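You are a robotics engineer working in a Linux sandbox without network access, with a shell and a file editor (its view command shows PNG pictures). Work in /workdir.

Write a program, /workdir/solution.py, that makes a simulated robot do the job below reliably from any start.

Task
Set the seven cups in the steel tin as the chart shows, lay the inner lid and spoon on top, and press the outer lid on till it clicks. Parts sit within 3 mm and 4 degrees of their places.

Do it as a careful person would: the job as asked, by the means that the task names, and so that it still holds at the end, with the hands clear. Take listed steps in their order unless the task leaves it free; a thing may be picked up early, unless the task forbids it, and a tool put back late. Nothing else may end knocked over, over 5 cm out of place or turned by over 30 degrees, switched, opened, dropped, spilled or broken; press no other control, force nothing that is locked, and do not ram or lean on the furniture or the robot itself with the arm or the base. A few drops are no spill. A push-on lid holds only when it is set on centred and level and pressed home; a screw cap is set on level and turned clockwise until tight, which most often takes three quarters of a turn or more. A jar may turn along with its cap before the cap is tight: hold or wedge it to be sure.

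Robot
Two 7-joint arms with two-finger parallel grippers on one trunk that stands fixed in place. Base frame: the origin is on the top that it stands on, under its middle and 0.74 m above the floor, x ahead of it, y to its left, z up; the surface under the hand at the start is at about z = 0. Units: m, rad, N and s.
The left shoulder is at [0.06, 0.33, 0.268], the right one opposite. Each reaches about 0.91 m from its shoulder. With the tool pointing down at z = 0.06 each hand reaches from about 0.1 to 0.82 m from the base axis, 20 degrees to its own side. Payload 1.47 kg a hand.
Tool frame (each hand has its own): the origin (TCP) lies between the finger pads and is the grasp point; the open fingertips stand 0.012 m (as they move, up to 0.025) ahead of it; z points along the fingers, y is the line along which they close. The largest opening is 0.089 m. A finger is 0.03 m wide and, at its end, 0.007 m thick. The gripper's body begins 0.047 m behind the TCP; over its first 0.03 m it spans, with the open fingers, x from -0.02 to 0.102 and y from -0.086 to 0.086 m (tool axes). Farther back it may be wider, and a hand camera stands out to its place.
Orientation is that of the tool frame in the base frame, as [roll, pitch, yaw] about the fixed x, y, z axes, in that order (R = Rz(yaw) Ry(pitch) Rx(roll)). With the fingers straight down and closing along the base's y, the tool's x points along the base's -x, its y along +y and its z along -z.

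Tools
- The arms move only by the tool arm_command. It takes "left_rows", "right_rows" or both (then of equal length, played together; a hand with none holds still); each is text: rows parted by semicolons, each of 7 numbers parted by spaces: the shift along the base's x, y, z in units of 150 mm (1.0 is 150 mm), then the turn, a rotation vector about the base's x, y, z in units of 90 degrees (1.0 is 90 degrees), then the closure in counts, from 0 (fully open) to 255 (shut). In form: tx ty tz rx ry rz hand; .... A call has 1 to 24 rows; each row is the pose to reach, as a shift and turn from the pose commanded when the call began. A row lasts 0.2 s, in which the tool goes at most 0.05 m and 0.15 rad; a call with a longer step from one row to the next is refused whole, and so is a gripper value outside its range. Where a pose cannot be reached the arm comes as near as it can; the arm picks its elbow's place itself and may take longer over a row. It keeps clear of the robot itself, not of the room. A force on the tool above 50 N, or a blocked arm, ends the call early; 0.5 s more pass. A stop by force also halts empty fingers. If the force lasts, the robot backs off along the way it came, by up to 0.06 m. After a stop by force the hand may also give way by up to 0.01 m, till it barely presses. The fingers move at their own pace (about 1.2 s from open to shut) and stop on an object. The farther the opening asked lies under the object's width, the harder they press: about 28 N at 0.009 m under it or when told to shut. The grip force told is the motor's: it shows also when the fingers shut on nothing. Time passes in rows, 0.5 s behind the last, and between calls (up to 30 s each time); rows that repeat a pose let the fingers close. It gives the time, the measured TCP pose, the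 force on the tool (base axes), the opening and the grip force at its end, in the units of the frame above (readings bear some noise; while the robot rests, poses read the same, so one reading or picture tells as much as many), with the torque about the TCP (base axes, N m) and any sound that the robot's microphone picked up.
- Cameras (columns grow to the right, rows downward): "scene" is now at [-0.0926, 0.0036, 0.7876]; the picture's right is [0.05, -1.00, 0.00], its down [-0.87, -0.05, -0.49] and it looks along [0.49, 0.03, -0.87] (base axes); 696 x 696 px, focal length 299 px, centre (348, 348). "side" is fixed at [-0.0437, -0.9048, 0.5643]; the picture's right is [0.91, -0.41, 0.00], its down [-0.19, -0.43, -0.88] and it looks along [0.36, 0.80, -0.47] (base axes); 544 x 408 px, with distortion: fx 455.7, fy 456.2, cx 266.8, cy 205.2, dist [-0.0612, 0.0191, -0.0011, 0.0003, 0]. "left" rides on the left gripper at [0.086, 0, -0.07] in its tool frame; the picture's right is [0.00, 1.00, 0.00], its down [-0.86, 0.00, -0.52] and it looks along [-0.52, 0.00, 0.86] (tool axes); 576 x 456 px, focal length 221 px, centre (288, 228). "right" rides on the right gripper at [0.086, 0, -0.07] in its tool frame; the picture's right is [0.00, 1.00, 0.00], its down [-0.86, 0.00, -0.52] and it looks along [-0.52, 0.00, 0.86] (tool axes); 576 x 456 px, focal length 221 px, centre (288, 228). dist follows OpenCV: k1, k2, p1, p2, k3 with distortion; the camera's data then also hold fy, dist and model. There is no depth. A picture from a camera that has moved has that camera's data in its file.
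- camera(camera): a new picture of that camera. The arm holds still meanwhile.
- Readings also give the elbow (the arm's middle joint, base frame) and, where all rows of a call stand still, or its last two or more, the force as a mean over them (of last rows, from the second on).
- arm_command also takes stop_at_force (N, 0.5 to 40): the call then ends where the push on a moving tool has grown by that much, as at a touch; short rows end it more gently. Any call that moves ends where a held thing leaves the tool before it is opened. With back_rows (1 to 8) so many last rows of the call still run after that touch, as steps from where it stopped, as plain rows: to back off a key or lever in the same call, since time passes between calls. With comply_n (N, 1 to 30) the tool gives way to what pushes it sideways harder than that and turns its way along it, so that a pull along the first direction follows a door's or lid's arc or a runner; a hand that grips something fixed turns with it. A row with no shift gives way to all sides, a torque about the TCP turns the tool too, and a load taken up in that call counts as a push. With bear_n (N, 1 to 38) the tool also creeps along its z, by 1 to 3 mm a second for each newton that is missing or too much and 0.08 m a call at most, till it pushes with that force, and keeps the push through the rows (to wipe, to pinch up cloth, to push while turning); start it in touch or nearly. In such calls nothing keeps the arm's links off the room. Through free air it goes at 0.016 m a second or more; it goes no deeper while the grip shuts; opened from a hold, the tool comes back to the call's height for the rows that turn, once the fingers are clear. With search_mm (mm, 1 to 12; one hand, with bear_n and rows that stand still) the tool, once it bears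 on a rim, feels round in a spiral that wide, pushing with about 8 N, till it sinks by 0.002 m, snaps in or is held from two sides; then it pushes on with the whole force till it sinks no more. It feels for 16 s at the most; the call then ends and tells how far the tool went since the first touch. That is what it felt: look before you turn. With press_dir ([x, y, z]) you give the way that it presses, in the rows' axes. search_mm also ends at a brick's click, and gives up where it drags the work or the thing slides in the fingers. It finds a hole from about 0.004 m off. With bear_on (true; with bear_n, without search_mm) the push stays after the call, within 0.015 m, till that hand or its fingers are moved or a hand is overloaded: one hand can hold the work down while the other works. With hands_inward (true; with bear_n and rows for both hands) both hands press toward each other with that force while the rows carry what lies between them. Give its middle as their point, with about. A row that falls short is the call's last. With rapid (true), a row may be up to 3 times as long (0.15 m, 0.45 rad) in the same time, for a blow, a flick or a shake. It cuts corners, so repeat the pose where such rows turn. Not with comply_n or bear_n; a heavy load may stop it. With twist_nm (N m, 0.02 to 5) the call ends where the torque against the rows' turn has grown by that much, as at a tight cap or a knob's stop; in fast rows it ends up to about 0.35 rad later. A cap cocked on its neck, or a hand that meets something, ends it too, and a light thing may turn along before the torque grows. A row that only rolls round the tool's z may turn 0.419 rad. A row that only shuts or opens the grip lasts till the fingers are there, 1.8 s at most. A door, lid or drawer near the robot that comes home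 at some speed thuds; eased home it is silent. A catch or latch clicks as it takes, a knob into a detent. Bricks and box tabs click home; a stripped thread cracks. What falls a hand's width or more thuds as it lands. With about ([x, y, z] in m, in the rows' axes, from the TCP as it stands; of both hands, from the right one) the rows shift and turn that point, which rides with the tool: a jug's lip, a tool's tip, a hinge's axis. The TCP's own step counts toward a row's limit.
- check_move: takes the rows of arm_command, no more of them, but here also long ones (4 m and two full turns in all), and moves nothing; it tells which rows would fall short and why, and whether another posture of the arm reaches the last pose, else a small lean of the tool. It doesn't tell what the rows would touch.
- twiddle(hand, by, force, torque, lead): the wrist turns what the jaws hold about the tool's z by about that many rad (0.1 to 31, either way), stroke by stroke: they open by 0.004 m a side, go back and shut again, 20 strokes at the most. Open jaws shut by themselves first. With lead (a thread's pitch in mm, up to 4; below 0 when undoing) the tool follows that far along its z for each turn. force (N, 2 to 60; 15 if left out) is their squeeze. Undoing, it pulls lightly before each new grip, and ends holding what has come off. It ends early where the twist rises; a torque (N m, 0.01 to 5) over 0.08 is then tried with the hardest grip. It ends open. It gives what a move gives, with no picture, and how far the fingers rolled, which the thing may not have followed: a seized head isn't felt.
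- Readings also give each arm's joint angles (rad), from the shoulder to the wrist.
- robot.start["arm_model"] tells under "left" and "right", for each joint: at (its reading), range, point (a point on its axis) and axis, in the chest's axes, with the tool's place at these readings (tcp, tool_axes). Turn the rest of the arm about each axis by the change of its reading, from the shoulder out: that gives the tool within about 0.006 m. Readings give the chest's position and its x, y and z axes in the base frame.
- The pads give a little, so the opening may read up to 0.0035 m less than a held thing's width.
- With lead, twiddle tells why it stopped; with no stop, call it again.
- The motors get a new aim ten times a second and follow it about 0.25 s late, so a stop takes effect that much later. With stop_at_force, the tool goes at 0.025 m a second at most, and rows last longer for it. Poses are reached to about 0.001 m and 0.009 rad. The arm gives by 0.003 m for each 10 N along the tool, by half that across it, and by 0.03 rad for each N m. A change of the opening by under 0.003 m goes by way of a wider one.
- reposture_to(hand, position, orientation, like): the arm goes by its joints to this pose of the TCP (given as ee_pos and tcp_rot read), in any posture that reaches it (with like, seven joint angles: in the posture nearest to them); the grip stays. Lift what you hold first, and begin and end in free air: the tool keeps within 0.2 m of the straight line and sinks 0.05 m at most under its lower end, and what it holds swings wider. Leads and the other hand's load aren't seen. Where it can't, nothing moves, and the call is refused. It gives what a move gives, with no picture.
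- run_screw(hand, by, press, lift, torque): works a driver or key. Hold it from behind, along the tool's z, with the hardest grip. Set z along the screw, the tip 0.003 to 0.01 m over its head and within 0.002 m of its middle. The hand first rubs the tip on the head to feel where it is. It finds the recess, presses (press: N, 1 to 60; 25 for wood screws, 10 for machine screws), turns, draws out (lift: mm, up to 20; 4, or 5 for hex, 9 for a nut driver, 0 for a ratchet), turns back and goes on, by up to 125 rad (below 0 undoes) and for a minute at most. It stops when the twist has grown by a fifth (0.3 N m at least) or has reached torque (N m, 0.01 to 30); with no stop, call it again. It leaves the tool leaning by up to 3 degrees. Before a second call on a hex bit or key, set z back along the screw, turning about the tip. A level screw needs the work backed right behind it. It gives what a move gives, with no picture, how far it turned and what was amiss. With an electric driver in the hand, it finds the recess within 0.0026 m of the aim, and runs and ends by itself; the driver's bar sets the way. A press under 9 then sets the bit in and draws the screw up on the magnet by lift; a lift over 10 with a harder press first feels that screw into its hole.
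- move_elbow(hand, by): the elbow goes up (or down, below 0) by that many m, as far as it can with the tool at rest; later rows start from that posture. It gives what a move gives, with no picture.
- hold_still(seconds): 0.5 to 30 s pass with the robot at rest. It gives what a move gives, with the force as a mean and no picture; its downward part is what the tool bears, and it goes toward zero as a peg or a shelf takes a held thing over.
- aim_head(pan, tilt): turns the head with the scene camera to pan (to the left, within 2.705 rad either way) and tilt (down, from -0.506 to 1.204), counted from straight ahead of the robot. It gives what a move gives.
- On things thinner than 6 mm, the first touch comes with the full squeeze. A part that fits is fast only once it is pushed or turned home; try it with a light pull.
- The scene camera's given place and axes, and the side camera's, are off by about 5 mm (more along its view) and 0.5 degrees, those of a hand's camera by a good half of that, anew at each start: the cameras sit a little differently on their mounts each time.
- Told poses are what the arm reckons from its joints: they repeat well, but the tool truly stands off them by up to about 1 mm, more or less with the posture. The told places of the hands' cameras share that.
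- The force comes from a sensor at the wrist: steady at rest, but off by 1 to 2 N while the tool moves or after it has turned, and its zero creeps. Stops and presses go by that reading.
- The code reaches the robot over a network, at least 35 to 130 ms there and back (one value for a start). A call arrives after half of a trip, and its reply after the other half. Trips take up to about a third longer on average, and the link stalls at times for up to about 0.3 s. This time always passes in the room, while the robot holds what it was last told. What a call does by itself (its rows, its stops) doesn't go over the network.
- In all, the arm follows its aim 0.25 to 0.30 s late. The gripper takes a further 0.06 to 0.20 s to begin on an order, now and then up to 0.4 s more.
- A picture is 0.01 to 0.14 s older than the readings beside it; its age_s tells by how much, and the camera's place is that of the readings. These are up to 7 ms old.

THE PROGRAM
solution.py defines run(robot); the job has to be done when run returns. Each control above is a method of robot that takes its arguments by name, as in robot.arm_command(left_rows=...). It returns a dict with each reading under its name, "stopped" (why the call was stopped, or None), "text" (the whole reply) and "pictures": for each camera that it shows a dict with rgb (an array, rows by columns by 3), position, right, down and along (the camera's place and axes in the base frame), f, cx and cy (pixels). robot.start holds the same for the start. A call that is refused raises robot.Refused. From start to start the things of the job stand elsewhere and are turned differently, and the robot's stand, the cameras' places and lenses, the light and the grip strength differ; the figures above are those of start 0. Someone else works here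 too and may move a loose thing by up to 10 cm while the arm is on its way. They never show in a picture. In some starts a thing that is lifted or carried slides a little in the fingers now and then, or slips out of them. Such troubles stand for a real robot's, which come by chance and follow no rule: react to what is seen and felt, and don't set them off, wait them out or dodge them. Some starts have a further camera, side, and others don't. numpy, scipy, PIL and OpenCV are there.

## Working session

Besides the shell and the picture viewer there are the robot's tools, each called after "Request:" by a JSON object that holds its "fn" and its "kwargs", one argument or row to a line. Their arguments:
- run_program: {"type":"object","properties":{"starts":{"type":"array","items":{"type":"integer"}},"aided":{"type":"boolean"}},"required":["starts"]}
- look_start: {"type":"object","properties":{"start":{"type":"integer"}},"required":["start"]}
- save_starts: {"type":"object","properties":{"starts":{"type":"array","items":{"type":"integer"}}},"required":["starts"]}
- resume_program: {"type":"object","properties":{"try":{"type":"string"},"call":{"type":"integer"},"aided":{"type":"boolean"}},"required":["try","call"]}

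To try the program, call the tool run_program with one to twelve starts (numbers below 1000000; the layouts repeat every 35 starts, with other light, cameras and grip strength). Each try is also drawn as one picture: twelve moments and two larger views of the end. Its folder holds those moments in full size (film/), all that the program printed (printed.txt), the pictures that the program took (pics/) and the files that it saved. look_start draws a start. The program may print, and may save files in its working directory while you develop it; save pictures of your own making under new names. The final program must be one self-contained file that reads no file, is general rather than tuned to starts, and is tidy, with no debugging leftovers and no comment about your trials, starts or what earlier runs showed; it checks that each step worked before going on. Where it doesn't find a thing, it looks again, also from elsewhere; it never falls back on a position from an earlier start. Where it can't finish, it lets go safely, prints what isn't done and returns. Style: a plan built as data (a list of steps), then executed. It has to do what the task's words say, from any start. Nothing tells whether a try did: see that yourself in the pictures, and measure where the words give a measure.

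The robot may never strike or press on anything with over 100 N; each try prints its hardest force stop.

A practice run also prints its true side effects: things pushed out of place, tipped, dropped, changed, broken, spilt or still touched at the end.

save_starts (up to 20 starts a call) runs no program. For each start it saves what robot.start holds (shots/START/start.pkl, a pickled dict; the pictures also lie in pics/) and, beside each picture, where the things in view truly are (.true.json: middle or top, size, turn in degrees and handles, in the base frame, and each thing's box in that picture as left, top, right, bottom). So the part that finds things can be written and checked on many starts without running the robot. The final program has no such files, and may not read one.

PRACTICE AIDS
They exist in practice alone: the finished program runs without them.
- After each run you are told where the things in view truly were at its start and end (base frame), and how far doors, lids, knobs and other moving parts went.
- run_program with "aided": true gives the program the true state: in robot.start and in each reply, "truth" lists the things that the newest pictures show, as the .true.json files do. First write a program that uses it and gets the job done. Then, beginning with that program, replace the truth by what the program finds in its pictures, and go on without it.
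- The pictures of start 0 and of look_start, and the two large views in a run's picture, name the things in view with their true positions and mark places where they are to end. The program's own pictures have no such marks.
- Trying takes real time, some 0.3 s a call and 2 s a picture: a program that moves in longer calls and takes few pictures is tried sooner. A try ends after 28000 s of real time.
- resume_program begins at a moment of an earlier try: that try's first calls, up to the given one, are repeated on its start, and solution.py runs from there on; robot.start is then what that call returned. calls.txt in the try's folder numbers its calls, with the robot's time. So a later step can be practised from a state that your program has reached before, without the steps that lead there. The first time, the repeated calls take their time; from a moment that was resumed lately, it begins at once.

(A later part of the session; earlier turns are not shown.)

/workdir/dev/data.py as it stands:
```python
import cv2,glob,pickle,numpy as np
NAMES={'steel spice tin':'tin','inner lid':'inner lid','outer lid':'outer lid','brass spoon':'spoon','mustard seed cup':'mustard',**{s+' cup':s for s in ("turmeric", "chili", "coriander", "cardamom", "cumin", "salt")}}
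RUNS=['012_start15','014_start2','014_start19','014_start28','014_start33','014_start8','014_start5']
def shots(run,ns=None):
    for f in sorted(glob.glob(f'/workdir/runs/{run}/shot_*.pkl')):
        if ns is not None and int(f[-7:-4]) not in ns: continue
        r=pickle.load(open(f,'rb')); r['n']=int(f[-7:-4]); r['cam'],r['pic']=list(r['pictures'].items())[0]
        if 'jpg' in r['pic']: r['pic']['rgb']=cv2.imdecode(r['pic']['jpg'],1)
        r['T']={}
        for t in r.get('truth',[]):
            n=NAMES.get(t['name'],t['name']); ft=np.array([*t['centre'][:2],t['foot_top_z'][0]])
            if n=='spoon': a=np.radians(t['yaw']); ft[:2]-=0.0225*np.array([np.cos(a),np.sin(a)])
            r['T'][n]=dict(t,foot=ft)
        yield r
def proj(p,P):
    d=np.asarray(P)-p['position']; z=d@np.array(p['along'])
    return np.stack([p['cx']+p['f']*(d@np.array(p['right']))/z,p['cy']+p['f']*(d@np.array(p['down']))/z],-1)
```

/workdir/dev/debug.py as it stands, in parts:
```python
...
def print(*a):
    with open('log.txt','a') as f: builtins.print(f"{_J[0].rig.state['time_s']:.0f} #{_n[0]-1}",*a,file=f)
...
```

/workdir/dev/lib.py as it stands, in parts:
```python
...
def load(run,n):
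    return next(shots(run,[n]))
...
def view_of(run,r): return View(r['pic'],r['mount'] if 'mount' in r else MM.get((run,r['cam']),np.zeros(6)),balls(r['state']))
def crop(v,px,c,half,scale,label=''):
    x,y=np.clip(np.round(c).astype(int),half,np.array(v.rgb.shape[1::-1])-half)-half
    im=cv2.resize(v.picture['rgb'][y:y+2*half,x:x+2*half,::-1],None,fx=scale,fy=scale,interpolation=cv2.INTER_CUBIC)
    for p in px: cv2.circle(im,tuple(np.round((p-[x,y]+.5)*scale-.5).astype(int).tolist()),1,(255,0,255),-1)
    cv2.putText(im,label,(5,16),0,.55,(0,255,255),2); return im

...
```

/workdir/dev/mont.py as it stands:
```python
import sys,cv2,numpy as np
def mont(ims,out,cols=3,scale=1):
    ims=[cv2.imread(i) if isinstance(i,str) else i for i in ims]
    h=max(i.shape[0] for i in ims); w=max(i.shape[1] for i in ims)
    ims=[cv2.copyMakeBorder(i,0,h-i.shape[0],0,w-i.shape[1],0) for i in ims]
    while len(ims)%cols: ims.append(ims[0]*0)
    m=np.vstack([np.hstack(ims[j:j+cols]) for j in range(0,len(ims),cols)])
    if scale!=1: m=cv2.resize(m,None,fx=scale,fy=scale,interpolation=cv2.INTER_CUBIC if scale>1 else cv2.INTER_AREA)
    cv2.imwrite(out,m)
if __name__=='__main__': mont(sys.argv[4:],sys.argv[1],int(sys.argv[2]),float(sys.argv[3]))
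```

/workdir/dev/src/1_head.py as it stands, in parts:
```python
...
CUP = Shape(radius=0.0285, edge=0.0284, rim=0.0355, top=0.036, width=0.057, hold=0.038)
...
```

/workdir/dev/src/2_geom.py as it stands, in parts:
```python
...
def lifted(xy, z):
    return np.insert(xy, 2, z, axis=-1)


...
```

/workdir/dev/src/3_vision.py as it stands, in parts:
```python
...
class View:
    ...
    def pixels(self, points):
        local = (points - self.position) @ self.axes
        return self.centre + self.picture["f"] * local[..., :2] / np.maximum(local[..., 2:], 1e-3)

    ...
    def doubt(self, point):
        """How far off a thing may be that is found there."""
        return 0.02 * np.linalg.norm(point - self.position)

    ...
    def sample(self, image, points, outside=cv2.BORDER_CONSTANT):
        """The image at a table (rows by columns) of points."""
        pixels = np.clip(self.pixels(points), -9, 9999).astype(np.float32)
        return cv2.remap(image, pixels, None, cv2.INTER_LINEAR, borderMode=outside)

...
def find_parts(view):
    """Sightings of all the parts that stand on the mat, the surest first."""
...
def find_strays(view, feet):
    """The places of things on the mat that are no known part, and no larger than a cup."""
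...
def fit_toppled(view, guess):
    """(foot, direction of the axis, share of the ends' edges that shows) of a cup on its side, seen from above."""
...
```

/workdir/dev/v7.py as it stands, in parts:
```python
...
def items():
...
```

```bash
cd /workdir/dev; cat src/3_vision.py
```

```text
# ---------------------------------------------------------------- seeing

GRID = 0.0025
TABLE = np.stack(np.meshgrid(np.arange(-0.3, 1.0, GRID), np.arange(-0.9, 0.9, GRID), indexing="ij"), -1)
RIM_WIDTH = 0.0015
MOUNT_SPREAD = np.repeat([0.003, 0.005], 3)
# Logarithms of a colour over the mat's: the mean, red less green, green less blue.
SPICE_TINTS = {"turmeric": (-0.04, 0.69, 1.1), "chili": (-0.36, 1.3, 0.32), "coriander": (0.23, 0.53, 0.44),
               "mustard": (-0.77, 0.48, 0.03), "cardamom": (0.04, 0.21, 0.63), "cumin": (-0.22, 0.67, 0.34),
               "salt": (0.78, 0.37, 0.04)}
CHART_TINTS = {"turmeric": (0.13, 0.70, 1.1), "chili": (-0.18, 1.3, 0.18), "coriander": (0.49, 0.53, 0.42),
               "mustard": (-0.51, 0.53, 0.04), "cardamom": (0.23, 0.22, 0.68), "cumin": (-0.05, 0.70, 0.39),
               "salt": (0.82, 0.39, 0.03)}
STEEL_TINT = (-0.15, 0.31, 0.01)


def disc(middle, inner, outer):
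    """Points on a level ring."""
    return middle + lifted(np.linspace(inner, outer, 8)[:, None, None] * unit(np.arange(24) * np.pi / 12), 0)


class View:
    """A picture and its camera. The mount shifts and turns the camera in its own axes."""

    def __init__(self, picture, mount, robot_balls):
        self.picture = picture
        self.centre = np.array([picture["cx"], picture["cy"]]) - 0.5
        self.set_mount(mount)
        self.rgb = picture["rgb"].astype(np.float32)
        self.open = self.not_behind(*robot_balls)
        red, green, blue = np.moveaxis(cv2.GaussianBlur(self.rgb, (0, 0), 0.7), -1, 0)
        redness = 2 * red / (green + blue + 1)
        cool = (green > 28) & (blue > 0.75 * green) & (self.open > 0)
        usual = np.median(np.append(redness[cool & (redness < 0.8)], 0.65))
        self.mat = (cool & (redness < 1.28 * usual)).astype(np.float32)
        self.mat_colour = np.array(cv2.mean(self.rgb, self.mat.astype(np.uint8))[:3])

    def set_mount(self, mount):
        axes = np.array([self.picture[name] for name in ("right", "down", "along")]).T
        self.position = self.picture["position"] + axes @ mount[:3]
        self.axes = axes @ Rotation.from_rotvec(mount[3:]).as_matrix()

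    def turned(self, rotation, about):
        """The same picture, as though the camera and all that it shows had been turned about a point."""
        view = copy(self)
        view.position, view.axes = about + rotation @ (self.position - about), rotation @ self.axes
        return view

    def rays(self, pixels):
        return lifted((pixels - self.centre) / self.picture["f"], 1) @ self.axes.T

    def points(self, pixels, z):
        """Where the rays through these pixels come to the height z."""
        rays = self.rays(pixels)
        return self.position + rays * (z - self.position[2]) / rays[..., 2:]

    def pixels(self, points):
        local = (points - self.position) @ self.axes
        return self.centre + self.picture["f"] * local[..., :2] / np.maximum(local[..., 2:], 1e-3)

    def pixel_size(self, point):
        return np.linalg.norm(point - self.position) / self.picture["f"]

    def doubt(self, point):
        """How far off a thing may be that is found there."""
        return 0.02 * np.linalg.norm(point - self.position)

    def not_behind(self, middles, radii):
        """1 at the pixels that look past these balls, and not too flatly at the table."""
        height, width = self.rgb.shape[:2]
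        rays = self.rays(np.stack(np.meshgrid(np.arange(1.5, width, 4), np.arange(1.5, height, 4)), -1))
        rays /= np.linalg.norm(rays, axis=-1, keepdims=True)
        middles = middles - self.position
        tangents = (middles**2).sum(1) - radii**2
        hidden = (rays @ middles[tangents > 0.001].T > np.sqrt(tangents[tangents > 0.001])).any(-1)
        free = (~hidden & (rays[..., 2] < -0.42)).astype(np.float32)
        return cv2.resize(free, (width, height), interpolation=cv2.INTER_NEAREST)

    def sample(self, image, points, outside=cv2.BORDER_CONSTANT):
        """The image at a table (rows by columns) of points."""
        pixels = np.clip(self.pixels(points), -9, 9999).astype(np.float32)
        return cv2.remap(image, pixels, None, cv2.INTER_LINEAR, borderMode=outside)

    def from_above(self, z):
        """Where on the table's grid the view is open, and where it shows mat, for things at the height z."""
        return np.moveaxis(self.sample(np.dstack([self.open, self.mat]), lifted(TABLE, z)), -1, 0)

    def tints(self, points=None):
        """The tints at these points, or else all over the picture."""
        colours = cv2.GaussianBlur(self.rgb, (0, 0), 1) if points is None else self.sample(self.rgb, points)
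        red, green, blue = np.moveaxis(np.log((colours + 10) / (self.mat_colour + 10)), -1, 0)
        return np.stack([(red + green + blue) / 3, np.minimum(red - green, 1.3), np.minimum(green - blue, 1.1)], -1)

    def shows_mat_at(self, middle, radius):
        return self.sample(self.mat, disc(middle, 0.002, radius)).mean() > 0.5


# -- finding the parts anywhere in a view

@dataclass
class Sighting:
    part: str
    foot: np.ndarray
    score: float
    yaw: float = 0.0


def band_mean(image, inner, outer):
    n = int(outer / GRID) + 1
    radii = np.hypot(*np.mgrid[-n:n + 1, -n:n + 1]) * GRID
    band = ((radii >= inner) & (radii < outer)).astype(np.float32)
    return cv2.filter2D(image, -1, band / band.sum(), borderType=cv2.BORDER_CONSTANT)


def find_discs(view, shape):
    """(score, middle) of the round things of this shape that have mat around them."""
    seen, mat = view.from_above(shape.rim)
    score, r = 1, shape.edge
    for inner, outer, wanted in ((0, r - 0.008, seen - mat), (r - 0.008, r - 0.002, seen - mat),
                                 (r + 0.003, r + 0.008, mat)):
        share = band_mean(seen, inner, outer)
        score = score * band_mean(wanted, inner, outer) / np.maximum(share, 0.65)
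    score = cv2.GaussianBlur(score, (0, 0), 0.7)
    peaks = (score > 0.6) & (score == maximum_filter(score, int(2 * r / GRID)))
    return [(value, lifted(xy, shape.rim)) for value, xy in zip(score[peaks], TABLE[peaks])]


def spice_misfit(tints, usual):
    """How far each tint is from each spice's usual one."""
    return np.linalg.norm((tints[..., None, :] - [usual[spice] for spice in SPICES]) * (0.5, 1, 1), axis=-1)


def cup_spice(view, middle, expected=None):
    """The spice whose colour shows there, or None. A close call goes to the expected one."""
    misfits = spice_misfit(np.median(view.tints(disc(middle, 0.003, 0.015)), axis=(0, 1)), SPICE_TINTS)
    misfits -= [0.06 * (spice == expected) for spice in SPICES]
    return SPICES[misfits.argmin()] if misfits.min() < 0.33 else None


def is_even(view, middle):
    """Whether it is evenly bright there, as salt is and the side of a toppled cup is not."""
    return np.ptp(np.percentile(view.tints(disc(middle, 0.003, 0.02))[..., 0], (10, 90))) < 0.3


def has_black_knob(view, middle):
    """Whether the disc that shows there is plain steel with the outer lid's knob on it."""
    lid = SHAPES["outer lid"]
    middle = view.points(view.pixels(middle), lid.rim)
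    knob = view.tints(disc(lifted(middle[:2], lid.top), 0.002, 0.024))
    around = view.tints(disc(middle, 0.04, 0.075))
    plain = np.percentile(around[..., 2], 85) < 0.3
    return plain and np.percentile(knob[..., 0], 15) < np.median(around[..., 0]) - 0.42


def patches(mask, least, most):
    """The places on the table's grid of each patch in the mask whose area is in this range."""
    closed = cv2.morphologyEx(mask.astype(np.uint8), cv2.MORPH_CLOSE, np.ones((3, 3)))
    _, labels, stats, _ = cv2.connectedComponentsWithStats(closed)
    areas = stats[:, cv2.CC_STAT_AREA] * GRID**2
    return [TABLE[labels == label] for label in np.flatnonzero((least < areas) & (areas < most))]


def find_spoon(view, z):
    """Sightings of yellow things of the spoon's size that lie at the height z. Glare may whiten the handle."""
    red, green, blue = np.moveaxis(view.sample(view.rgb * view.open[..., None], lifted(TABLE, z + 0.009)), -1, 0)
    brass = (red > 1.6 * blue + 5) & (green > 1.25 * blue) & (red > green)
    for xy in patches(brass, 0.0005, 0.0017) + patches(brass | (red > 200), 0.0005, 0.0017):
        axis = np.linalg.svd(xy - xy.mean(0), full_matrices=False)[2][0]
        axis *= np.sign((((xy - xy.mean(0)) @ axis)**3).sum())
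        along = (xy - xy.mean(0)) @ axis
        bowl = lifted(xy.mean(0) + axis * (along.min() + 0.012), z + 0.009)
        on_mat = view.sample(view.mat, disc(bowl, 0.02, 0.028)).mean() > 0.4
        yellow = np.median(view.tints(disc(bowl, 0.002, 0.009))[..., 2]) > 0.7
        if 0.057 < np.ptp(along) < 0.088 and yellow and (on_mat or z > 0):
            yield Sighting("spoon", lifted(bowl[:2], z), 1, np.arctan2(axis[1], axis[0]))


def find_parts(view):
    """Sightings of all the parts that stand on the mat, the surest first."""
    sightings = list(find_spoon(view, 0))
    for score, middle in find_discs(view, CUP):
        spice = cup_spice(view, middle)
        if spice and (spice != "salt" or is_even(view, middle)):
            sightings.append(Sighting(spice, middle * (1, 1, 0), score))
    for part in ("tin", "inner lid", "outer lid"):
        sightings += [Sighting(part, middle * (1, 1, 0), score) for score, middle in find_discs(view, SHAPES[part])
                      if view.sample(view.open, disc(middle, 0, 0.015)).all()
                      and has_black_knob(view, middle) == (part == "outer lid")]
    return sorted(sightings, key=lambda sighting: -sighting.score)


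def find_in_tin(view, part, tin, z):
    """Sightings of a part that has come to lie in the tin with its foot at the height z."""
    if part == "spoon":
        return [spoon for spoon in find_spoon(view, z) if np.linalg.norm((spoon.foot - tin)[:2]) < 0.09]
    if part not in SPICES:
        return [Sighting(part, lifted(tin[:2], z), 1)] if part == "inner lid" else []
    feet = lifted(TABLE[np.linalg.norm(TABLE - tin[:2], axis=-1) < 0.064], z)
    marks = disc(np.array([0, 0, CUP.rim]), 0.008, 0.024).reshape(-1, 3)
    misfits = spice_misfit(view.tints(feet[:, None] + marks), SPICE_TINTS)[..., SPICES.index(part)]
    return [Sighting(part, feet[np.minimum(misfits, 0.4).mean(1).argmin()], 1)]


def find_strays(view, feet):
    """The places of things on the mat that are no known part, and no larger than a cup."""
    seen, mat = view.from_above(CUP.top)
    stray, pixels = seen - mat > 0.5, view.pixels(lifted(TABLE, CUP.top))
    for part, foot in feet.items():
        off_middle = view.points(pixels, foot[2] + SHAPES[part].rim)[..., :2] - foot[:2]
        stray &= np.linalg.norm(off_middle, axis=-1) > SHAPES[part].radius + view.doubt(foot)
    for xy in patches(cv2.morphologyEx(stray.astype(np.uint8), cv2.MORPH_OPEN, np.ones((4, 4))), 0.0007, 0.0045):
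        foot = lifted(xy.mean(0), 0)
        if np.ptp(xy, axis=0).max() < 0.085 and view.sample(view.mat, disc(foot, 0.05, 0.07)).mean() > 0.25:
            yield foot


# -- the back of the table

def bare_mat(views):
    """The places on the table at which any of the views looks steeply at the mat."""
    bare = np.zeros(TABLE.shape[:2], bool)
    for view in views:
        steep = np.linalg.norm(TABLE - view.position[:2], axis=-1) < 1.5 * view.position[2]
        bare |= steep & (view.from_above(0)[1] > 0.5)
    bare = cv2.morphologyEx(bare.astype(np.uint8), cv2.MORPH_OPEN, np.ones((3, 3)))
    _, labels, stats, _ = cv2.connectedComponentsWithStats(bare)
    return TABLE[(bare > 0) & (stats[labels, cv2.CC_STAT_AREA] * GRID**2 > 0.01)]


def stand_on(a, b, views, bare):
    """The upright carton or the leaning board whose front edge shows from a to b."""
    back, half = np.arctan2(a[0] - b[0], b[1] - a[1]), np.linalg.norm(b - a) / 2
    face = lifted(np.linspace(a, b, 15)[None] + 0.012 * unit(back), 0.06)
    tints = np.vstack([view.tints(face)[view.sample(view.open, face) > 0.99] for view in views])
    if ((tints[:, 1] > 0.45) & (tints[:, 2] > 0.27)).sum() > 0.35 * len(tints):
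        return Stand((a + b) / 2, back, 2 * half + 0.02, 0.275)
    # Mat shows behind a board's ends, so the edge may go on till there is mat right behind it.
    axes = unit(np.array([back, back + np.pi / 2]))
    behind, beside = axes @ (bare - (a + b) / 2).T
    beside = beside[np.abs(behind - 0.025) < 0.005]
    left, right = (max(side[side > 0].min(initial=half + 0.06), half) + 0.02 for side in (beside, -beside))
    return Stand((a + b) / 2 + (left - right) / 2 * axes[1], back, left + right, 0.275, BOARD_LEAN)


def find_stands(views):
    """The direction to the table's back, and what stands where the mat is seen to end there."""
    bare = bare_mat(views)
    _, (length, width), angle = cv2.minAreaRect(np.float32(bare * 1000))
    up = wrap(2 * np.radians(angle) + np.pi * (length > width)) / 2
    axes = unit(np.array([up, up + np.pi / 2]))
    backs, lefts = axes @ bare.T
    wall, columns = np.percentile(backs, 99.8), np.arange(-1.4, 1.4, 0.005)
    ends = np.full(len(columns), wall - 0.2)
    for k, left in enumerate(columns):      # the mat ends at its first long gap; it may show again behind a board
        strip = np.sort(backs[(lefts <= left) & (lefts > left - 0.005) & (backs > wall - 0.32)])
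        if len(strip):
            ends[k] = strip[np.diff(strip, append=np.inf) > 0.1][0]
    ends = median_filter(ends, 27) - 0.01
    corners = cv2.approxPolyDP(np.float32(np.c_[ends, columns] * 1000), 6, False)[:, 0] / 1000 @ axes
    edges = [(a, b) for a, b in zip(corners, corners[1:]) if (b - a) @ axes[1] > 0.8 * np.linalg.norm(b - a)]
    return up, [Stand(wall * axes[0], up, 5, 5), *(stand_on(a, b, views, bare) for a, b in edges)]


def chart_readings(view, stand):
    """(misfit, spices) for each place along a leaning stand at which the chart might be."""
    left = lifted(unit(stand.back + np.pi / 2), 0)
    slope = lifted(np.sin(stand.lean) * unit(stand.back), np.cos(stand.lean))
    discs = np.vstack([(0, 0), 0.083 * unit(np.arange(6) * np.pi / 3)]) + (0.138, 0)
    marks = (discs[:, None] + 0.021 * unit(np.arange(16) * np.pi / 8)) @ np.array([slope, left])
    for along in np.arange(-stand.length / 2, stand.length / 2, 0.01):
        points = lifted(stand.foot, 0) + along * left + marks
        shown = view.sample(view.open, points).min(1) > 0.5
        if shown.sum() >= 6:
            misfits = np.ones((7, 7)) * 0.3
            misfits[shown] = np.median(spice_misfit(view.tints(points)[shown], CHART_TINTS), axis=1)
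            rows, spices = linear_sum_assignment(misfits)
            yield np.sqrt((misfits[rows, spices]**2).mean()), [SPICES[k] for k in spices]


def read_chart(views, stands):
    """The spices on the chart: the middle one, then the ring anticlockwise from the top; or None."""
    readings = [reading for view, stand in product(views, stands) if stand.lean
                for reading in chart_readings(view, stand)]
    misfit, spices = min(readings, default=(1, None))
    return spices if misfit < 0.2 else None


# -- measuring a part whose place is roughly known

@dataclass
class Rim:
    middle: np.ndarray
    radius: float
    share: float            # of the circle in view that shows as an edge
    pixels: np.ndarray


def salt_on_mat(part, middle):
    return part == "salt" and middle[2] < CUP.rim + 0.002


def rim_edges(view, middle, radii, angles, part):
    """How strongly each radius at each angle looks like the outer edge of a steel rim."""
    fan = unit(angles[:, None] + np.linspace(-0.025, 0.025, 5)).reshape(-1, 2)
    strip = view.sample(view.rgb, middle + lifted(radii[:, None, None] * fan, 0), cv2.BORDER_REPLICATE)
    strip = strip.reshape(len(radii), len(angles), -1, 3).mean(2)
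    step = radii[1] - radii[0]
    per_pixel = view.pixel_size(middle) / step
    slope = gaussian_filter1d(strip, 0.6 * per_pixel, axis=0, order=1, mode="nearest") * per_pixel
    edges = np.clip(-slope[..., 0], 0, None)        # the red falls from the rim outward
    if salt_on_mat(part, middle):                   # and it falls more than the green
        edges = np.clip(slope[..., 1] - 2 * slope[..., 0], 0, None)
    elif part in SPICES and part != "salt":         # the blue rises from the spice to the rim
        edges += np.clip(np.roll(slope[..., 2], round(RIM_WIDTH / step), axis=0), 0, None)
    elif part == "outer lid":                       # its lip shows on the camera's side
        x, y, _ = view.position - middle
        edges[:, np.cos(angles - np.arctan2(y, x)) > 0.77] = 0
    return edges


def find_rim(view, part, guess, radius, reach, stretch):
    """The level circle within reach of the guess whose radius is off by stretch at most."""
    angles, step = np.linspace(0, 2 * np.pi, 96, endpoint=False), 0.00025
    rays, span = unit(angles), 1.5 * reach + stretch + 0.003
    radii = np.arange(max(radius - span, 0.004), radius + span, step)
    edges = rim_edges(view, guess, radii, angles, part)
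    votes = maximum_filter1d(edges / (edges + 10), 3, axis=0)
    if part not in SPICES or salt_on_mat(part, guess):  # the outermost edge has the mat beside it
        beside = (radii + 3 * view.pixel_size(guess))[:, None, None] * rays
        votes *= 0.4 + view.sample(view.mat, guess + lifted(beside, 0))
    shifts = np.array(list(product(np.arange(-reach, reach + 1e-6, 0.00075), repeat=2)))
    sizes = radius + np.arange(-stretch, stretch + 1e-6, 0.0005)
    along = shifts @ rays.T
    ends = along + np.sqrt(np.clip(sizes[:, None, None]**2 - (shifts**2).sum(1)[:, None] + along**2, 0, None))
    rows = np.clip(((ends - radii[0]) / step).round().astype(int), 0, len(radii) - 1)
    size, shift = np.unravel_index(votes[rows, np.arange(len(rays))].sum(-1).argmax(), rows.shape[:2])
    circle = np.r_[guess[:2] + shifts[shift], sizes[size]]

    def errors(circle):
        return np.r_[np.linalg.norm(points - circle[:2], axis=1) - circle[2], 0.3 * (circle[2] - radius)] * 1000

    for window in (0.0016, 0.001):
        radii = circle[2] + np.arange(-40, 41) * 0.0001
        near = np.abs(radii - circle[2]) < window
        edges = rim_edges(view, lifted(circle[:2], guess[2]), radii, angles, part)[near]
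        peaks = edges.argmax(0)
        good = (edges.max(0) > 4) & (peaks > 0) & (peaks < len(edges) - 1)
        points = circle[:2] + (radii[near][peaks, None] * rays)[good]
        circle = least_squares(errors, circle, loss="cauchy", f_scale=0.3, x_scale=0.001).x
    points = points[np.abs(errors(circle)[:-1]) < 0.6]
    middle = lifted(circle[:2], guess[2])
    in_view = view.sample(view.open, middle + lifted(circle[2] * rays[None], 0)).sum()
    return Rim(middle, circle[2], len(points) / max(in_view, len(rays) / 2), view.pixels(lifted(points, guess[2])))


def fit_held(view, part, guess):
    """(foot, share of the rim that shows) of a round part in the fingers, which may have slid any way."""
    shape = SHAPES[part]

    def fit(rise):
        rim = find_rim(view, part, guess + (0, 0, shape.rim + rise), shape.edge, 0.011, 0.1 * shape.edge)
        return rim.share, rim.middle - (0, 0, shape.rim), (view.position - rim.middle) * (1 - shape.edge / rim.radius)

    share, foot, nearer = fit(0)
    if np.linalg.norm(foot - guess) < 0.0015 and np.linalg.norm(nearer) < 0.0035:
        return foot, share
    share, foot, nearer = max(map(fit, (0, 0.01, -0.01)), key=lambda found: found[0])
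    return foot + nearer, share


def find_knob(view, guess):
    """(foot, share of the outline that shows or is lost in glare) of the inner lid, by the top of its knob."""
    grey = cv2.GaussianBlur(view.rgb.mean(2), (0, 0), 0.6)
    slopes = np.hypot(*np.gradient(grey))
    feet = guess + lifted(np.array(list(product(np.arange(-0.015, 0.015, 0.0005), repeat=2))), 0)
    rays, top = unit(np.arange(32) * np.pi / 16), SHAPES["inner lid"].top
    flat, *outline = (view.sample(slopes, feet[:, None] + lifted(radius * rays, top))
                      for radius in (0.007, 0.0098, 0.0106))
    votes = np.tanh((np.maximum(*outline) - flat) / 4)
    best = votes.sum(1).argmax()
    in_glare = view.sample(grey, feet[best] + lifted(0.0102 * rays[None], top))[0] > 235
    return feet[best], ((votes[best] > 0.3) | in_glare).mean()


def fit_toppled(view, guess):
    """(foot, direction of the axis, share of the ends' edges that shows) of a cup on its side, seen from above."""
    angles, steps = np.linspace(-0.9, 0.9, 12), np.arange(-0.024, 0.024, 0.002)
    arc = CUP.radius * np.c_[0 * angles, np.sin(angles), 1 + np.cos(angles)]
    tries = np.array(list(product(steps, steps, np.radians(np.arange(0, 180, 5)))))
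    feet = guess + lifted(tries[:, :2], 0)
    turns = Rotation.from_euler("z", tries[:, 2:]).as_matrix().swapaxes(1, 2)
    inside, outside = (view.sample(view.rgb.min(2), feet[:, None] + np.vstack([arc + shift, arc - shift]) @ turns)
                       for shift in ((0.0155, 0, 0), (0.02, 0, 0)))
    votes = np.tanh((inside - outside) / 60)
    best = votes.sum(1).argmax()
    return feet[best], tries[best, 2], (votes[best] > 0.2).mean()


def fit_edges(views, edges, normals, tries, freedom, images=None):
    """(foot, direction, slope, share of the edges that shows) of a body, from the best of these tries.

    A try is a foot, a direction and the slope down in that direction; freedom tells how far each may yet change.
    The edges are sought in one image for each view, by default its red.
    """
    images = images or [view.rgb[..., 0] for view in views]

    def shares(tries, blur):
        turns = Rotation.from_euler("yz", tries[:, [4, 3]]).as_matrix().swapaxes(1, 2)
        inside, outside = (tries[:, None, :3] + (edges + out * normals) @ turns for out in (-blur, blur))
        shown = np.hstack([view.sample(view.open, outside) for view in views])
        steps = np.hstack([view.sample(image, inside) - view.sample(image, outside)
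                           for view, image in zip(views, images)])
        return (shown * np.tanh(np.abs(steps) / 20)).sum(1) / np.maximum(shown.sum(1), 0.7 * shown.shape[1])

    nudges = np.unique(np.array(list(product((-1, 0, 1), repeat=5))) * freedom, axis=0)
    for blur in (0.004, 0.003, 0.003, 0.002, 0.002, 0.0015, 0.0015):
        found = shares(tries, blur)
        best = tries[found.argmax()]
        tries = best + nudges * blur / 2
    return best[:3], *best[3:], found.max()


def fit_propped(views, part, prop, base):
    """The same for a lid that has come to rest on the part prop, whose foot is at base."""
    lid, under, rays = SHAPES[part], SHAPES[prop], unit(np.arange(24) * np.pi / 12)
    edges = np.vstack([lifted(lid.edge * rays, lid.rim), lifted(lid.width / 2 * rays[::2], lid.top)])
    offsets = np.array(list(product(np.arange(-0.19, 0.19, 0.004), repeat=2)))
    beyond = np.linalg.norm(offsets, axis=1)[:, None] - (under.radius, under.width / 2)     # its rim and its knob
    fits = []
    for slope in np.arange(0, 0.75, 0.06):
        z = np.where(beyond < lid.radius, (under.rim, under.top) - beyond * np.tan(slope), -1).max(1) - lid.rim
        tries = np.c_[base[:2] + offsets, z, np.arctan2(*offsets.T[::-1]), np.full(len(z), slope)]
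        tries = tries[z > lid.radius * np.sin(slope) - 0.01]
        if len(tries):
            fits.append(fit_edges(views, edges, lifted(np.vstack([rays, rays[::2]]), 0), tries, (1, 1, 1, 25, 12)))
    return max(fits, key=lambda fit: fit[-1])


def fit_lying(views, tin, cups):
    """The same for a cup that lies on its side in the tin, beside the cups that stand there."""
    ends = np.array(list(product((-1, 1), np.linspace(-1.1, 1.1, 12))))
    edges = np.c_[0.0165 * ends[:, 0], CUP.radius * np.sin(ends[:, 1]), CUP.radius * (1 + np.cos(ends[:, 1]))]
    places = TABLE[np.linalg.norm(TABLE - tin[:2], axis=-1) < 0.07]
    fits = [(tin, 0, 0, 0)]
    for axis in np.arange(0, np.pi, 0.15):
        outline = places[:, None] + edges[:, :2] @ unit(np.array([axis, axis + np.pi / 2]))
        free = np.linalg.norm(outline - tin[:2], axis=-1).max(1) < SHAPES["tin"].edge
        for cup in cups:
            free &= np.linalg.norm(outline - cup[:2], axis=-1).min(1) > CUP.radius - 0.002
        if free.any():
            tries = np.c_[places[free], np.tile((FLOOR, axis, 0), (free.sum(), 1))]
            fits.append(fit_edges(views, edges, ends[:, :1] * (1, 0, 0), tries, (1, 1, 0, 35, 0)))
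    return max(fits, key=lambda fit: fit[-1])


def fit_perched(views, spice, tin):
    """The same for a cup that rests mouth up on other cups or on the tin's rim; it is found by its spice."""
    misfits = (np.minimum(*(spice_misfit(view.tints() + (shade, 0, 0), SPICE_TINTS) for shade in (0, 0.4)))
               for view in views)
    images = [np.float32(np.interp(misfit[..., SPICES.index(spice)], (0.18, 0.32), (60, 0))) for misfit in misfits]
    places = TABLE[np.linalg.norm(TABLE - tin[:2], axis=-1) < 0.09][::3]
    mouths = np.vstack([lifted(places, z) for z in np.arange(0.04, 0.11, 0.005)])
    likeness = sum(view.sample(cv2.GaussianBlur(image, (0, 0), 14), mouths[:, None])
                   for view, image in zip(views, images))
    shifts = product(*3 * [(-0.005, 0, 0.005)], np.arange(0, 6.3, 0.5), (0.2, 0.55))
    tries = np.r_[mouths[likeness.argmax()], 0, 0] + np.array(list(shifts))
    rays = lifted(unit(np.arange(24) * np.pi / 12), 0)
    mouth, direction, slope, share = fit_edges(views, 0.027 * rays, rays, tries, (1, 1, 1, 80, 40), images)
    return mouth - CUP.rim * tilted_axis(direction, slope), direction, slope, share


def shows_mouth(view, spice, middle, axes):
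    """Whether a cup that lies along the tool's x turns its spice, and not its foot, to the camera."""
    face = middle + disc(np.array([0, 0, CUP.top / 2]), 0.003, 0.018)[..., ::-1] @ axes.T
    mouth = np.subtract(SPICE_TINTS[spice], (0.45, 0, 0))      # an upright face gets less light
    misfits = np.linalg.norm(np.median(view.tints(face), axis=(0, 1)) - [mouth, STEEL_TINT], axis=1)
    return misfits[0] < misfits[1]


def spoon_outline(towards):
    """Points (along, across, z) on the spoon's outline and their outward normals, seen from that direction."""
    angles = np.array([a for a in np.arange(0.5, 5.9, 0.15) if np.cos(a - towards) < 0.2])
    outline = [(*0.0135 * unit(a), 0.013, *unit(a)) for a in angles]
    outline += [(x, side * (0.0028 + 0.05 * x), 0.0157 - 0.233 * x, 0, side)
                for x, side in product(np.arange(0.022, 0.058, 0.003), (-1, 1))]
    outline += [(SPOON_LENGTH, y, 0.002, 1, 0) for y in np.linspace(-0.004, 0.004, 8)]
    return np.array(outline)[:, :3], lifted(np.array(outline)[:, 3:], 0)


def fit_spoon(view, foot, yaw, height_known):
    """(foot, yaw, share of the outline that shows) of the spoon near this guess."""
    contrast = view.rgb @ np.float32([0.5, 0.5, -1] if foot[2] > 0.02 else [1, 0, -0.5])    # with steel or mat
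    sight = (view.position - foot) / (view.position - foot)[2]
    points, normals = spoon_outline(np.arctan2(sight[1], sight[0]) - yaw)
    steps = np.arange(-3, 4)
    tries = np.array(list(product(steps, steps, steps, [0] if height_known else steps[1:-1])))

    def refined(foot, yaw, sizes):
        for size in sizes:
            feet = foot + size * (lifted(tries[:, :2], 0) + 1.2 * tries[:, 3:] * sight)
            yaws = yaw + size * tries[:, 2] / 0.04
            turns = Rotation.from_euler("z", yaws[:, None]).as_matrix().swapaxes(1, 2)
            inside, outside = (view.sample(contrast, feet[:, None] + (points + out * normals) @ turns)
                               for out in np.array([-1, 1]) * max(size, 0.0009))
            votes = np.tanh((inside - outside) / 60)
            best = votes.sum(1).argmax()
            foot, yaw = feet[best], yaws[best]
        return foot, yaw, votes[best]

    # Glare can whiten the handle and lead the coarse steps astray, so the fine ones also run alone.
    fits = [refined(foot, yaw, (*coarse, 0.0008, 0.0004, 0.0002)) for coarse in ((), (0.003, 0.0015))]
    foot, yaw, votes = max(fits, key=lambda fit: fit[2].sum())
    return foot, yaw, (votes > 0.2).mean()


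def fit_mount(views, rims):
    """The camera's mount that puts the tin's rim, seen from all round, on one circle; its middle; the misfit."""
    def errors(x):
        misses = [x[:6] / MOUNT_SPREAD]
        for view, rim in zip(views, rims):
            view.set_mount(x[:6])
            points = view.points(rim.pixels, rim.middle[2])[:, :2]
            misses.append((np.linalg.norm(points - x[6:], axis=1) - SHAPES["tin"].edge) / 0.0008)
        return np.concatenate(misses)

    start = np.r_[np.zeros(6), np.mean([rim.middle[:2] for rim in rims], 0)]
    limits = np.r_[4 * MOUNT_SPREAD, np.inf, np.inf]
    x = least_squares(errors, start, bounds=(-limits, limits), loss="soft_l1", x_scale=0.001).x
    return x[:6], x[6:], np.abs(errors(x)).mean()
```

```bash
cd /workdir/dev; cat lib.py | head -80; cat show2.py; cat x11.py; ./py show2.py 058_start282:76 058_start281:51; grep -n "salt" ../runs/058_start282/log.txt | sed -n 1,60p | cut -c1-200
```

```text
import glob
exec(''.join(open(f).read() for f in sorted(glob.glob('/workdir/dev/src/*.py'))))
from data import *
from mont import mont
np.set_printoptions(precision=2, suppress=True, linewidth=190)
def load(run,n):
    return next(shots(run,[n]))
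MM=pickle.load(open('/workdir/dev/mounts.pkl','rb'))
def view_of(run,r): return View(r['pic'],r['mount'] if 'mount' in r else MM.get((run,r['cam']),np.zeros(6)),balls(r['state']))
def crop(v,px,c,half,scale,label=''):
    x,y=np.clip(np.round(c).astype(int),half,np.array(v.rgb.shape[1::-1])-half)-half
    im=cv2.resize(v.picture['rgb'][y:y+2*half,x:x+2*half,::-1],None,fx=scale,fy=scale,interpolation=cv2.INTER_CUBIC)
    for p in px: cv2.circle(im,tuple(np.round((p-[x,y]+.5)*scale-.5).astype(int).tolist()),1,(255,0,255),-1)
    cv2.putText(im,label,(5,16),0,.55,(0,255,255),2); return im

def balls(state):
    g=Rig.__new__(Rig); g.state=state; return g.balls()
def overlay(v):
    im=v.picture['rgb'][...,::-1].astype('f4'); im[v.open<.5]=im[v.open<.5]*.6+(0,0,90); im[v.mat>.5]=im[v.mat>.5]*.7+(0,70,0); return im.clip(0,255).astype('u1')
from lib import *
import sys
ims=[]
for a in sys.argv[1:]:
    run,n=a.split(':'); r=load(run,int(n)); v=view_of(run,r)
    im=r['pic']['rgb'][...,::-1].copy(); m=v.mat>.5
    pass
    im=cv2.resize(im,(576,456)); cv2.putText(im,f"{a} {r['cam']} {r['where']}",(5,18),0,.6,(0,255,255),2); ims.append(im)
mont(ims,'../view/a.png',min(len(ims),3 if len(ims)>4 else 2))

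# ---- harness: let outer cups go above the tin
_truth={}
_v2=Rig.view
def _v3(self,reply,camera):
    v=_v2(self,reply,camera); _truth.update(v.T); return v
Rig.view=_v3
ROUNDS=9; _drops=Counter(); _lower=Job.lower; _rng=[None]
DROP={'cumin':1,'mustard':1,'salt':1,'cardamom':1,'coriander':1}
def _state(p):
    t=_truth[p]; c=np.array(t['centre']); d=c-_truth['tin']['centre']
    return f"at {c*1000} tilt {t['tilt']} r {np.linalg.norm(d[:2])*1000:.0f} dir {np.degrees(np.arctan2(d[1],d[0])):.0f}"
def _lo(self,step,pose):
    p=step.part
    if _drops[p]>=DROP.get(p,0): return _lower(self,step,pose)
    _drops[p]+=1; rig,hand=self.rig,self.hand; tin=self.table.feet['tin'][:2]
    _rng[0]=_rng[0] or np.random.default_rng(int(abs(tin[0])*1e6))
    path=self.route(hand,at_height(pose,CARRY_Z+step.hold))
    if p=='salt' and _rng[0].random()<.5: return _lower(self,step,pose)
    if p in('salt','cardamom') and _drops[p]==1:      # into a wrong gap
        gap=self.place_of(replace(step,offset=RING*.93*unit(np.radians(-60 if p=='cardamom' or _rng[0].random()<.5 else 180))))
        goal=path[-1].copy(); goal[:2]=gap[:2]+_rng[0].normal(0,.003,2); rig.command(hand,path); rig.move(hand,goal)
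    else:
        fine=np.array([(k,*(path[k]+(path[k+1]-path[k])*t)) for k in range(len(path)-1) for t in np.arange(0,1,.1)])
        near=fine[(np.linalg.norm(fine[:,1:3]-tin,axis=1)<.075)&(np.linalg.norm(fine[:,1:3]-path[-1,:2],axis=1)>.012)]
        if not len(near): return _lower(self,step,pose)
        k,*goal=near[_rng[0].integers(len(near))]; rig.command(hand,np.vstack([path[:int(k)+1],goal]))
    rig.set_opening(hand,SHAPES[p].width+.012); self.rise(.16); rig.set_opening(hand,0); rig.look(hand); rig.look('scene')
    print('DROP',p,_drops[p],_state(p)); raise Setback('dropped')
Job.lower=_lo
_fp=fit_perched
def fit_perched(views,part,tin):
    f=_fp(views,part,tin); print('  PERCH',len(views),(f[0]+.018*tilted_axis(*f[1:3]))*1000,np.degrees(f[1:3]).round(),'%.2f'%f[3]); return f
_fl=fit_lying
def fit_lying(views,tin,cups):
    f=_fl(views,tin,cups); print('  LYING',f[0]*1000,np.degrees(f[1:3]).round(),'%.2f'%f[3]); return f
_tu=Job.take_up
def _t(self,part,*a):
    _tu(self,part,*a); print('  TAKEN',self.hand,self.rig.width(self.hand),round(self.load.hold,3))
Job.take_up=_t
_do=Job.dig_out
def _d(self,step):
    print('  DIG',[c.part for c in self.neighbours(step)]); _do(self,step); print('  DUG')
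Job.dig_out=_d
_se=Scout.search
def _sr(self,found):
    global LOOKOUTS
    if self.packed: LOOKOUTS=LOOKOUTS[:3]
    return _se(self,found)
Scout.search=_sr
_mp=make_plan
def make_plan(chart): return [s for s in _mp(chart) if s.part in (*SPICES,'tin')]
5:126 #17 survey ['turmeric', 'chili', 'salt', 'cumin', 'cardamom', 'mustard', 'coriander'] 0.0 {'cardamom': 2, 'inner lid': 6, 'cumin': 2, 'salt': 2, 'tin': 1, 'coriander': 4, 'chili': 1, 'turmeric':
158:824 #90 lay salt: no hand can take the salt to its place
159:828 #92 lay salt: no hand can take the salt to its place
160:832 #94 lay salt: no hand can take the salt to its place
161:836 #96 lay salt: no hand can take the salt to its place
162:840 #98 lay salt: no hand can take the salt to its place
163:844 #100 lay salt: no hand can take the salt to its place
164:849 #102 lay salt: no hand can take the salt to its place
165:853 #104 lay salt: no hand can take the salt to its place
166:857 #106 lay salt: no hand can take the salt to its place
167:871 #106 Not done: lay salt, lay cardamom, lay coriander, tidy tin
```

View /workdir/view/a.png

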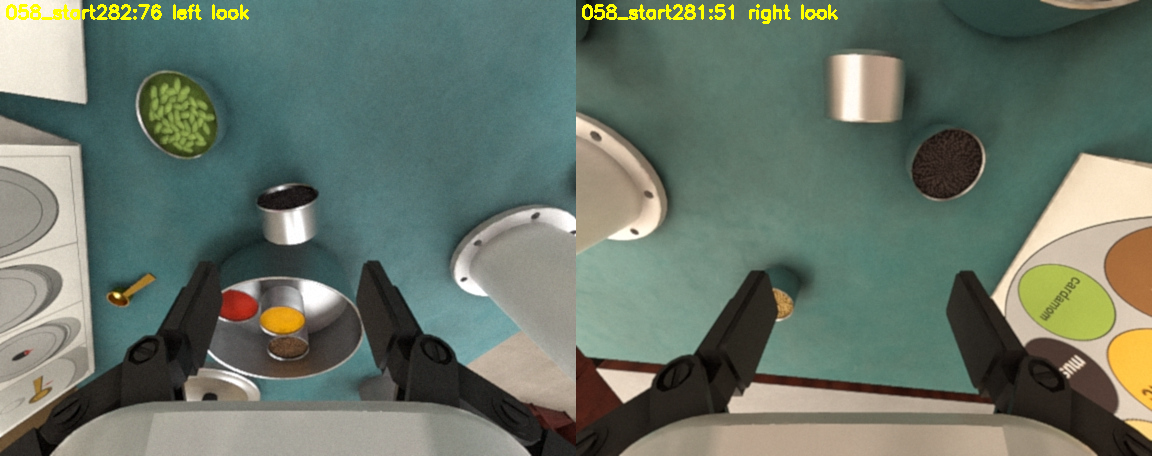

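```bash
cd /workdir/dev; cat > t60.py <<'E'
from lib import *
r=load('058_start282',76); v=view_of('058_start282',r)
for s in find_parts(v): print(s.part,s.foot*1000,s.score,v.pixels(s.foot+(0,0,.035)),v.doubt(s.foot))
for n in range(46,54):
    r=load('058_start281',n); v=view_of('058_start281',r)
    T={t['name'] if 'name' in t else k:t for k,t in (r['truth'].items() if isinstance(r['truth'],dict) else enumerate(r['truth']))}
    print(n,r['cam'],r['where'],v.position*1000)
print(r.keys())
print(r['truth'] if isinstance(r['truth'],dict) else r['truth'][:2])
E
./py t60.py; sed -n '/DROP/,$p' ../runs/058_start281/log.txt | cut -c1-220 | tail -40
```

```text
spoon [477.22 -78.35   0.  ] 1 [103.23 315.64] 0.007706353306088382
spoon [477.22 -78.35   0.  ] 1 [103.23 315.64] 0.007706353306088382
cardamom [ 427.5 -335.     0. ] 0.9666662 [176.94 117.32] 0.004523262069753166
tin [ 277.5 -162.5    0. ] 0.6890769 [280.94 316.14] 0.006256950542315505
salt [ 512.5 -337.5    0. ] 0.6273284 [41.03 55.27] 0.005282226434126398
46 scene look [-98.4   2.2 782.3]
47 left look [ 434.37 -135.09  209.04]
48 left look [454.43 -21.39 208.36]
49 right look [450.18 -16.09 208.18]
50 right look [335.33   1.58 208.57]
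51 right look [ 301.11 -213.14  208.67]
52 right look [ 396.35 -515.06  318.78]
53 scene look [-98.4   2.2 782.3]
dict_keys(['pictures', 'truth', 'state', 'load', 'where', 'packed', 'up', 'mount', 'feet', 'n', 'cam', 'pic', 'T'])
[{'name': 'steel spice tin', 'centre': [0.384, -0.067, 0.032], 'size': [0.185, 0.185, 0.063], 'yaw': 91.0, 'tilt': 0, 'foot_top_z': [0.0, 0.063]}, {'name': 'turmeric cup', 'centre': [0.384, -0.069, 0.022], 'size': [0.057, 0.057, 0.036], 'yaw': -135.0, 'tilt': 0, 'foot_top_z': [0.004, 0.04]}]
325 #42 MOVED cumin [ 396. -132.   -6.] [ 396. -132.   -6.] 89
325 #42   measure tin share 1.1 err [-0.3 -1.3  0. ]
325 #42   PERCH 4 [408.9 -66.1  29.4] [223.  25.] 0.09
325 #42   measure cumin share 0.28 err None
325 #42   measure cumin share 0.28 err None
325 #42   measure cumin share 0.16 err None
325 #42   measure cumin share 0.18 err None
325 #42   LYING [ 395.  -132.5    4. ] [98.  0.] 0.76
346 #42   TAKEN left 0.0562 0.039
356 #42   touch at 6.5 stopped in row 5 (left hand): the force on the too
360 #43 MOVED cumin [ 396. -132.   -6.] [ 301. -209.  -11.] 89
360 #43 move cumin left cost 3.9 lean 0.0 
364 #44 MOVED cumin [ 301. -209.  -11.] [ 301. -209.  -11.] 89
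364 #44   measure cumin share 0.4 err None
364 #44 lay cumin: the cumin does not show where it should
366 #45 MOVED cumin [ 301. -209.  -11.] [ 301. -209.  -11.] 89
368 #46 MOVED cumin [ 301. -209.  -11.] [ 301. -209.  -11.] 89
372 #47 MOVED cumin [ 301. -209.  -11.] [ 301. -209.  -11.] 89
372 #47   measure tin share 1.08 err [-0.2 -0.6  0. ]
376 #48 MOVED cumin [ 301. -209.  -11.] [ 301. -209.  -11.] 89
376 #48   measure tin share 1.1 err [-0.1 -1.2  0. ]
398 #49 MOVED cumin [ 301. -209.  -11.] [ 301. -209.  -11.] 89
398 #49   measure tin share 1.09 err [-0.9 -0.8  0. ]
402 #50 MOVED cumin [ 301. -209.  -11.] [ 301. -209.  -11.] 89
402 #50   measure tin share 1.04 err [-0.7 -0.8  0. ]
402 #50   PERCH 4 [414.2 -69.5  27.2] [150.  13.] 0.06
402 #50   measure cumin share 0.09 err None
402 #50   measure cumin share 0.26 err None
402 #50   measure cumin share 0.28 err None
402 #50   measure cumin share 0.22 err None
410 #51 MOVED cumin [ 301. -209.  -11.] [ 301. -209.  -11.] 89
410 #51   LYING [348.5 -81.5   4. ] [36.  0.] 0.50
418 #52 MOVED cumin [ 301. -209.  -11.] [ 301. -209.  -11.] 89
419 #53 MOVED cumin [ 301. -209.  -11.] [ 301. -209.  -11.] 89
423 #54 MOVED cumin [ 301. -209.  -11.] [ 301. -209.  -11.] 89
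425 #55 MOVED cumin [ 301. -209.  -11.] [ 301. -209.  -11.] 89
429 #56 MOVED cumin [ 301. -209.  -11.] [ 301. -209.  -11.] 89
431 #57 MOVED cumin [ 301. -209.  -11.] [ 301. -209.  -11.] 89
444 #57 Not done: lay cumin, lay mustard, lay salt, lay cardamom, lay coriander, tidy tin
444 #57 real 365
```

```bash
cd /workdir/dev; cat > t61.py <<'E'
from lib import *
run='058_start281'
rs=[load(run,n) for n in (47,48,49,50,51)]; vs=[view_of(run,r) for r in rs]
for r,v in zip(rs,vs): print(r['n'],[p*1000 for p in find_strays(v,r['feet'])])
v=vs[-1]; print({k:x*1000 for k,x in rs[-1]['feet'].items()})
g=lifted(v.position[:2],0)
f=fit_toppled(v,g); print(f[0]*1000,np.degrees(f[1]),f[2]); print(rs[-1]['T']['cumin'])
for s in find_parts(v): print(s.part,s.foot*1000,s.score)
angles=np.linspace(-.9,.9,12); arc = CUP.radius * np.c_[0 * angles, np.sin(angles), 1 + np.cos(angles)]
R=Rotation.from_euler('z',f[1]).as_matrix().T
px=[v.pixels(f[0]+np.vstack([arc+s,arc-s])@R) for s in ((0.0155,0,0),(0.02,0,0))]
for s in ((0.0155,0,0),(0.02,0,0)): print(v.sample(v.rgb.min(2),(f[0]+np.vstack([arc+s,arc-s])@R)[None]).round())
mont([crop(v,np.vstack(px),v.pixels(f[0]+(0,0,.04)),70,5)],'../view/a.png',1)
E
./py t61.py; cat debug.py | head -70
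```

```text
47 [array([ 300.64, -212.15,    0.  ])]
48 []
49 []
50 [array([ 305.96, -224.02,    0.  ])]
51 [array([ 302.98, -206.7 ,    0.  ])]
{'spoon': array([465.79, 132.93,   0.  ]), 'cardamom': array([142.5, -55. ,   0. ]), 'inner lid': array([342.5, 437.5,   0. ]), 'salt': array([  80., -195.,    0.]), 'coriander': array([ 232.5, -435. ,    0. ]), 'mustard': array([ 375. , -247.5,    0. ]), 'outer lid': array([250., 185.,   0.]), 'turmeric': array([383.7 , -68.34,   4.  ]), 'chili': array([443.2 , -68.21,   4.  ]), 'tin': array([383.29, -67.83,   0.  ])}
[ 305.11 -209.14    0.  ] 100.0 0.7916666666666666
{'name': 'cumin cup', 'centre': [0.301, -0.209, 0.028], 'size': [0.057, 0.057, 0.036], 'yaw': 7.0, 'tilt': 89, 'foot_top_z': [-0.011, 0.067], 'foot': array([ 0.3 , -0.21, -0.01])}
mustard [ 375.  -247.5    0. ] 0.96782565
[[ 57.  55.  67. 125. 139. 133. 127. 197. 243. 217. 172. 134.  41.  56.  75. 112. 124. 141. 139. 180. 214. 222. 172. 127.]]
[[59. 58. 57. 58. 63. 60. 58. 60. 65. 75. 80. 81. 46. 48. 55. 56. 62. 61. 63. 68. 70. 75. 77. 77.]]


# ======== development only ========
import pickle, time, inspect, builtins, traceback
np.set_printoptions(precision=1, suppress=True, linewidth=170)
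NAMES={'steel spice tin':'tin','inner lid':'inner lid','outer lid':'outer lid','brass spoon':'spoon','mustard seed cup':'mustard',**{s+' cup':s for s in SPICES}}
_n=[0]; _J=[None]; _last={}
def print(*a):
    with open('log.txt','a') as f: builtins.print(f"{_J[0].rig.state['time_s']:.0f} #{_n[0]-1}",*a,file=f)
def _foot(t):
    f=np.array([*t['centre'][:2],t['foot_top_z'][0]])
    if t['name']=='brass spoon': f[:2]-=0.0225*unit(np.radians(t['yaw']))
    return f
_init=Job.__init__
def _i(self,robot): _init(self,robot); _J[0]=self
Job.__init__=_i
_view=Rig.view
def _v(self,reply,camera):
    v=_view(self,reply,camera); J=_J[0]
    r=dict(pictures={camera:dict(reply['pictures'][camera])},truth=reply.get('truth',[]),state={k:x for k,x in self.state.items() if k not in('pictures','text','truth')},
           load=J.load and (J.load.part,J.load.hold),where=inspect.stack()[2].function,packed=list(J.packed),up=J.up,mount=self.mounts[camera],feet=dict(J.table.feet))
    r['pictures'][camera]['jpg']=cv2.imencode('.jpg',r['pictures'][camera].pop('rgb'),[1,97,cv2.IMWRITE_JPEG_SAMPLING_FACTOR,cv2.IMWRITE_JPEG_SAMPLING_FACTOR_444])[1]
    pickle.dump(r,open(f"shot_{_n[0]:03d}.pkl",'wb')); _n[0]+=1
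    v.T={NAMES[t['name']]:t for t in r['truth'] if t['name'] in NAMES}
    for p,t in v.T.items():
        f=_foot(t)
        if not(J.load and J.load.part==p) and p in _last and (np.linalg.norm(f-_last[p])>.004 or t['tilt']>2): print('MOVED',p,_last[p]*1000,f*1000,t['tilt'])
        _last[p]=f
    if J.load: _last.pop(J.load.part,None)
    return v
Rig.view=_v
_fr=find_rim; _rim=[None]
def find_rim(*a): _rim[0]=_fr(*a); return _rim[0]
_fs=fit_spoon
def fit_spoon(*a,**k): r=_fs(*a,**k); _rim[0]=Rim(None,0,r[2],None); return r
_fk=find_knob
def find_knob(*a): r=_fk(*a); _rim[0]=Rim(None,0,r[1],None); return r
_fm=fit_mount
def fit_mount(views,rims): r=_fm(views,rims); print('mount',r[0]*1000,round(r[2],2),[round(float(x.share),2) for x in rims]); return r
_measure=Scout.measure
def _m(self,view,part):
    try: _measure(self,view,part)
    finally: print('  measure',part,'share',_rim[0] and round(float(_rim[0].share),2),'err',(self.table.feet[part]-_foot(view.T[part]))*1000 if part in view.T and part in self.table.feet else None)
Scout.measure=_m
_held=Job.held
def _h(self,view,height=None):
    g=self.load.grasp.copy(); r=None; p=self.load.part
    try: r=_held(self,view,height); return r
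    finally:
        d=(self.load.grasp-g)*1000
        print('  held',p,'share',round(float(_rim[0].share),2),'change',d,'SLID' if height is None and np.linalg.norm(d)>2 else '','err',((r[0]-_foot(view.T[p]))*1000,view.T[p]['tilt']) if p in view.T and r else None)
Job.held=_h
_choose=Job.choose
def _c(self,step):
    m=_choose(self,step); print('move',step.part,m.hand,'cost',round(m.cost,1),'lean',m.picks[0][1][4],'RELAY' if m.then else ''); return m
Job.choose=_c
_feel=Rig.feel
def _f(self,hand,goal):
    t=_feel(self,hand,goal)
    if t: print('  touch at',round((self.pose(hand)[2]-goal[2])*1000-8,1),str(self.state['stopped'])[:50])
    return t
Rig.feel=_f
_ip=Job.misfit
def _p(self,step):
    m=_ip(self,step); f=self.table.feet[step.part]
    if f[2]>0: print('result' if step.part not in self.packed else 'check',step.part,'OK' if m<.74 else 'OFF',(f-self.place_of(step))[:2]*1000,'true',((_last[step.part]-_last['tin']-self.place_of(step)+self.table.feet['tin'])[:2]*1000) if step.part in _last and 'tin' in _last else None,round(m,2))
    return m
Job.misfit=_p
_cf=Rig.can_follow
def _can(self,hand,path,then=None):
```

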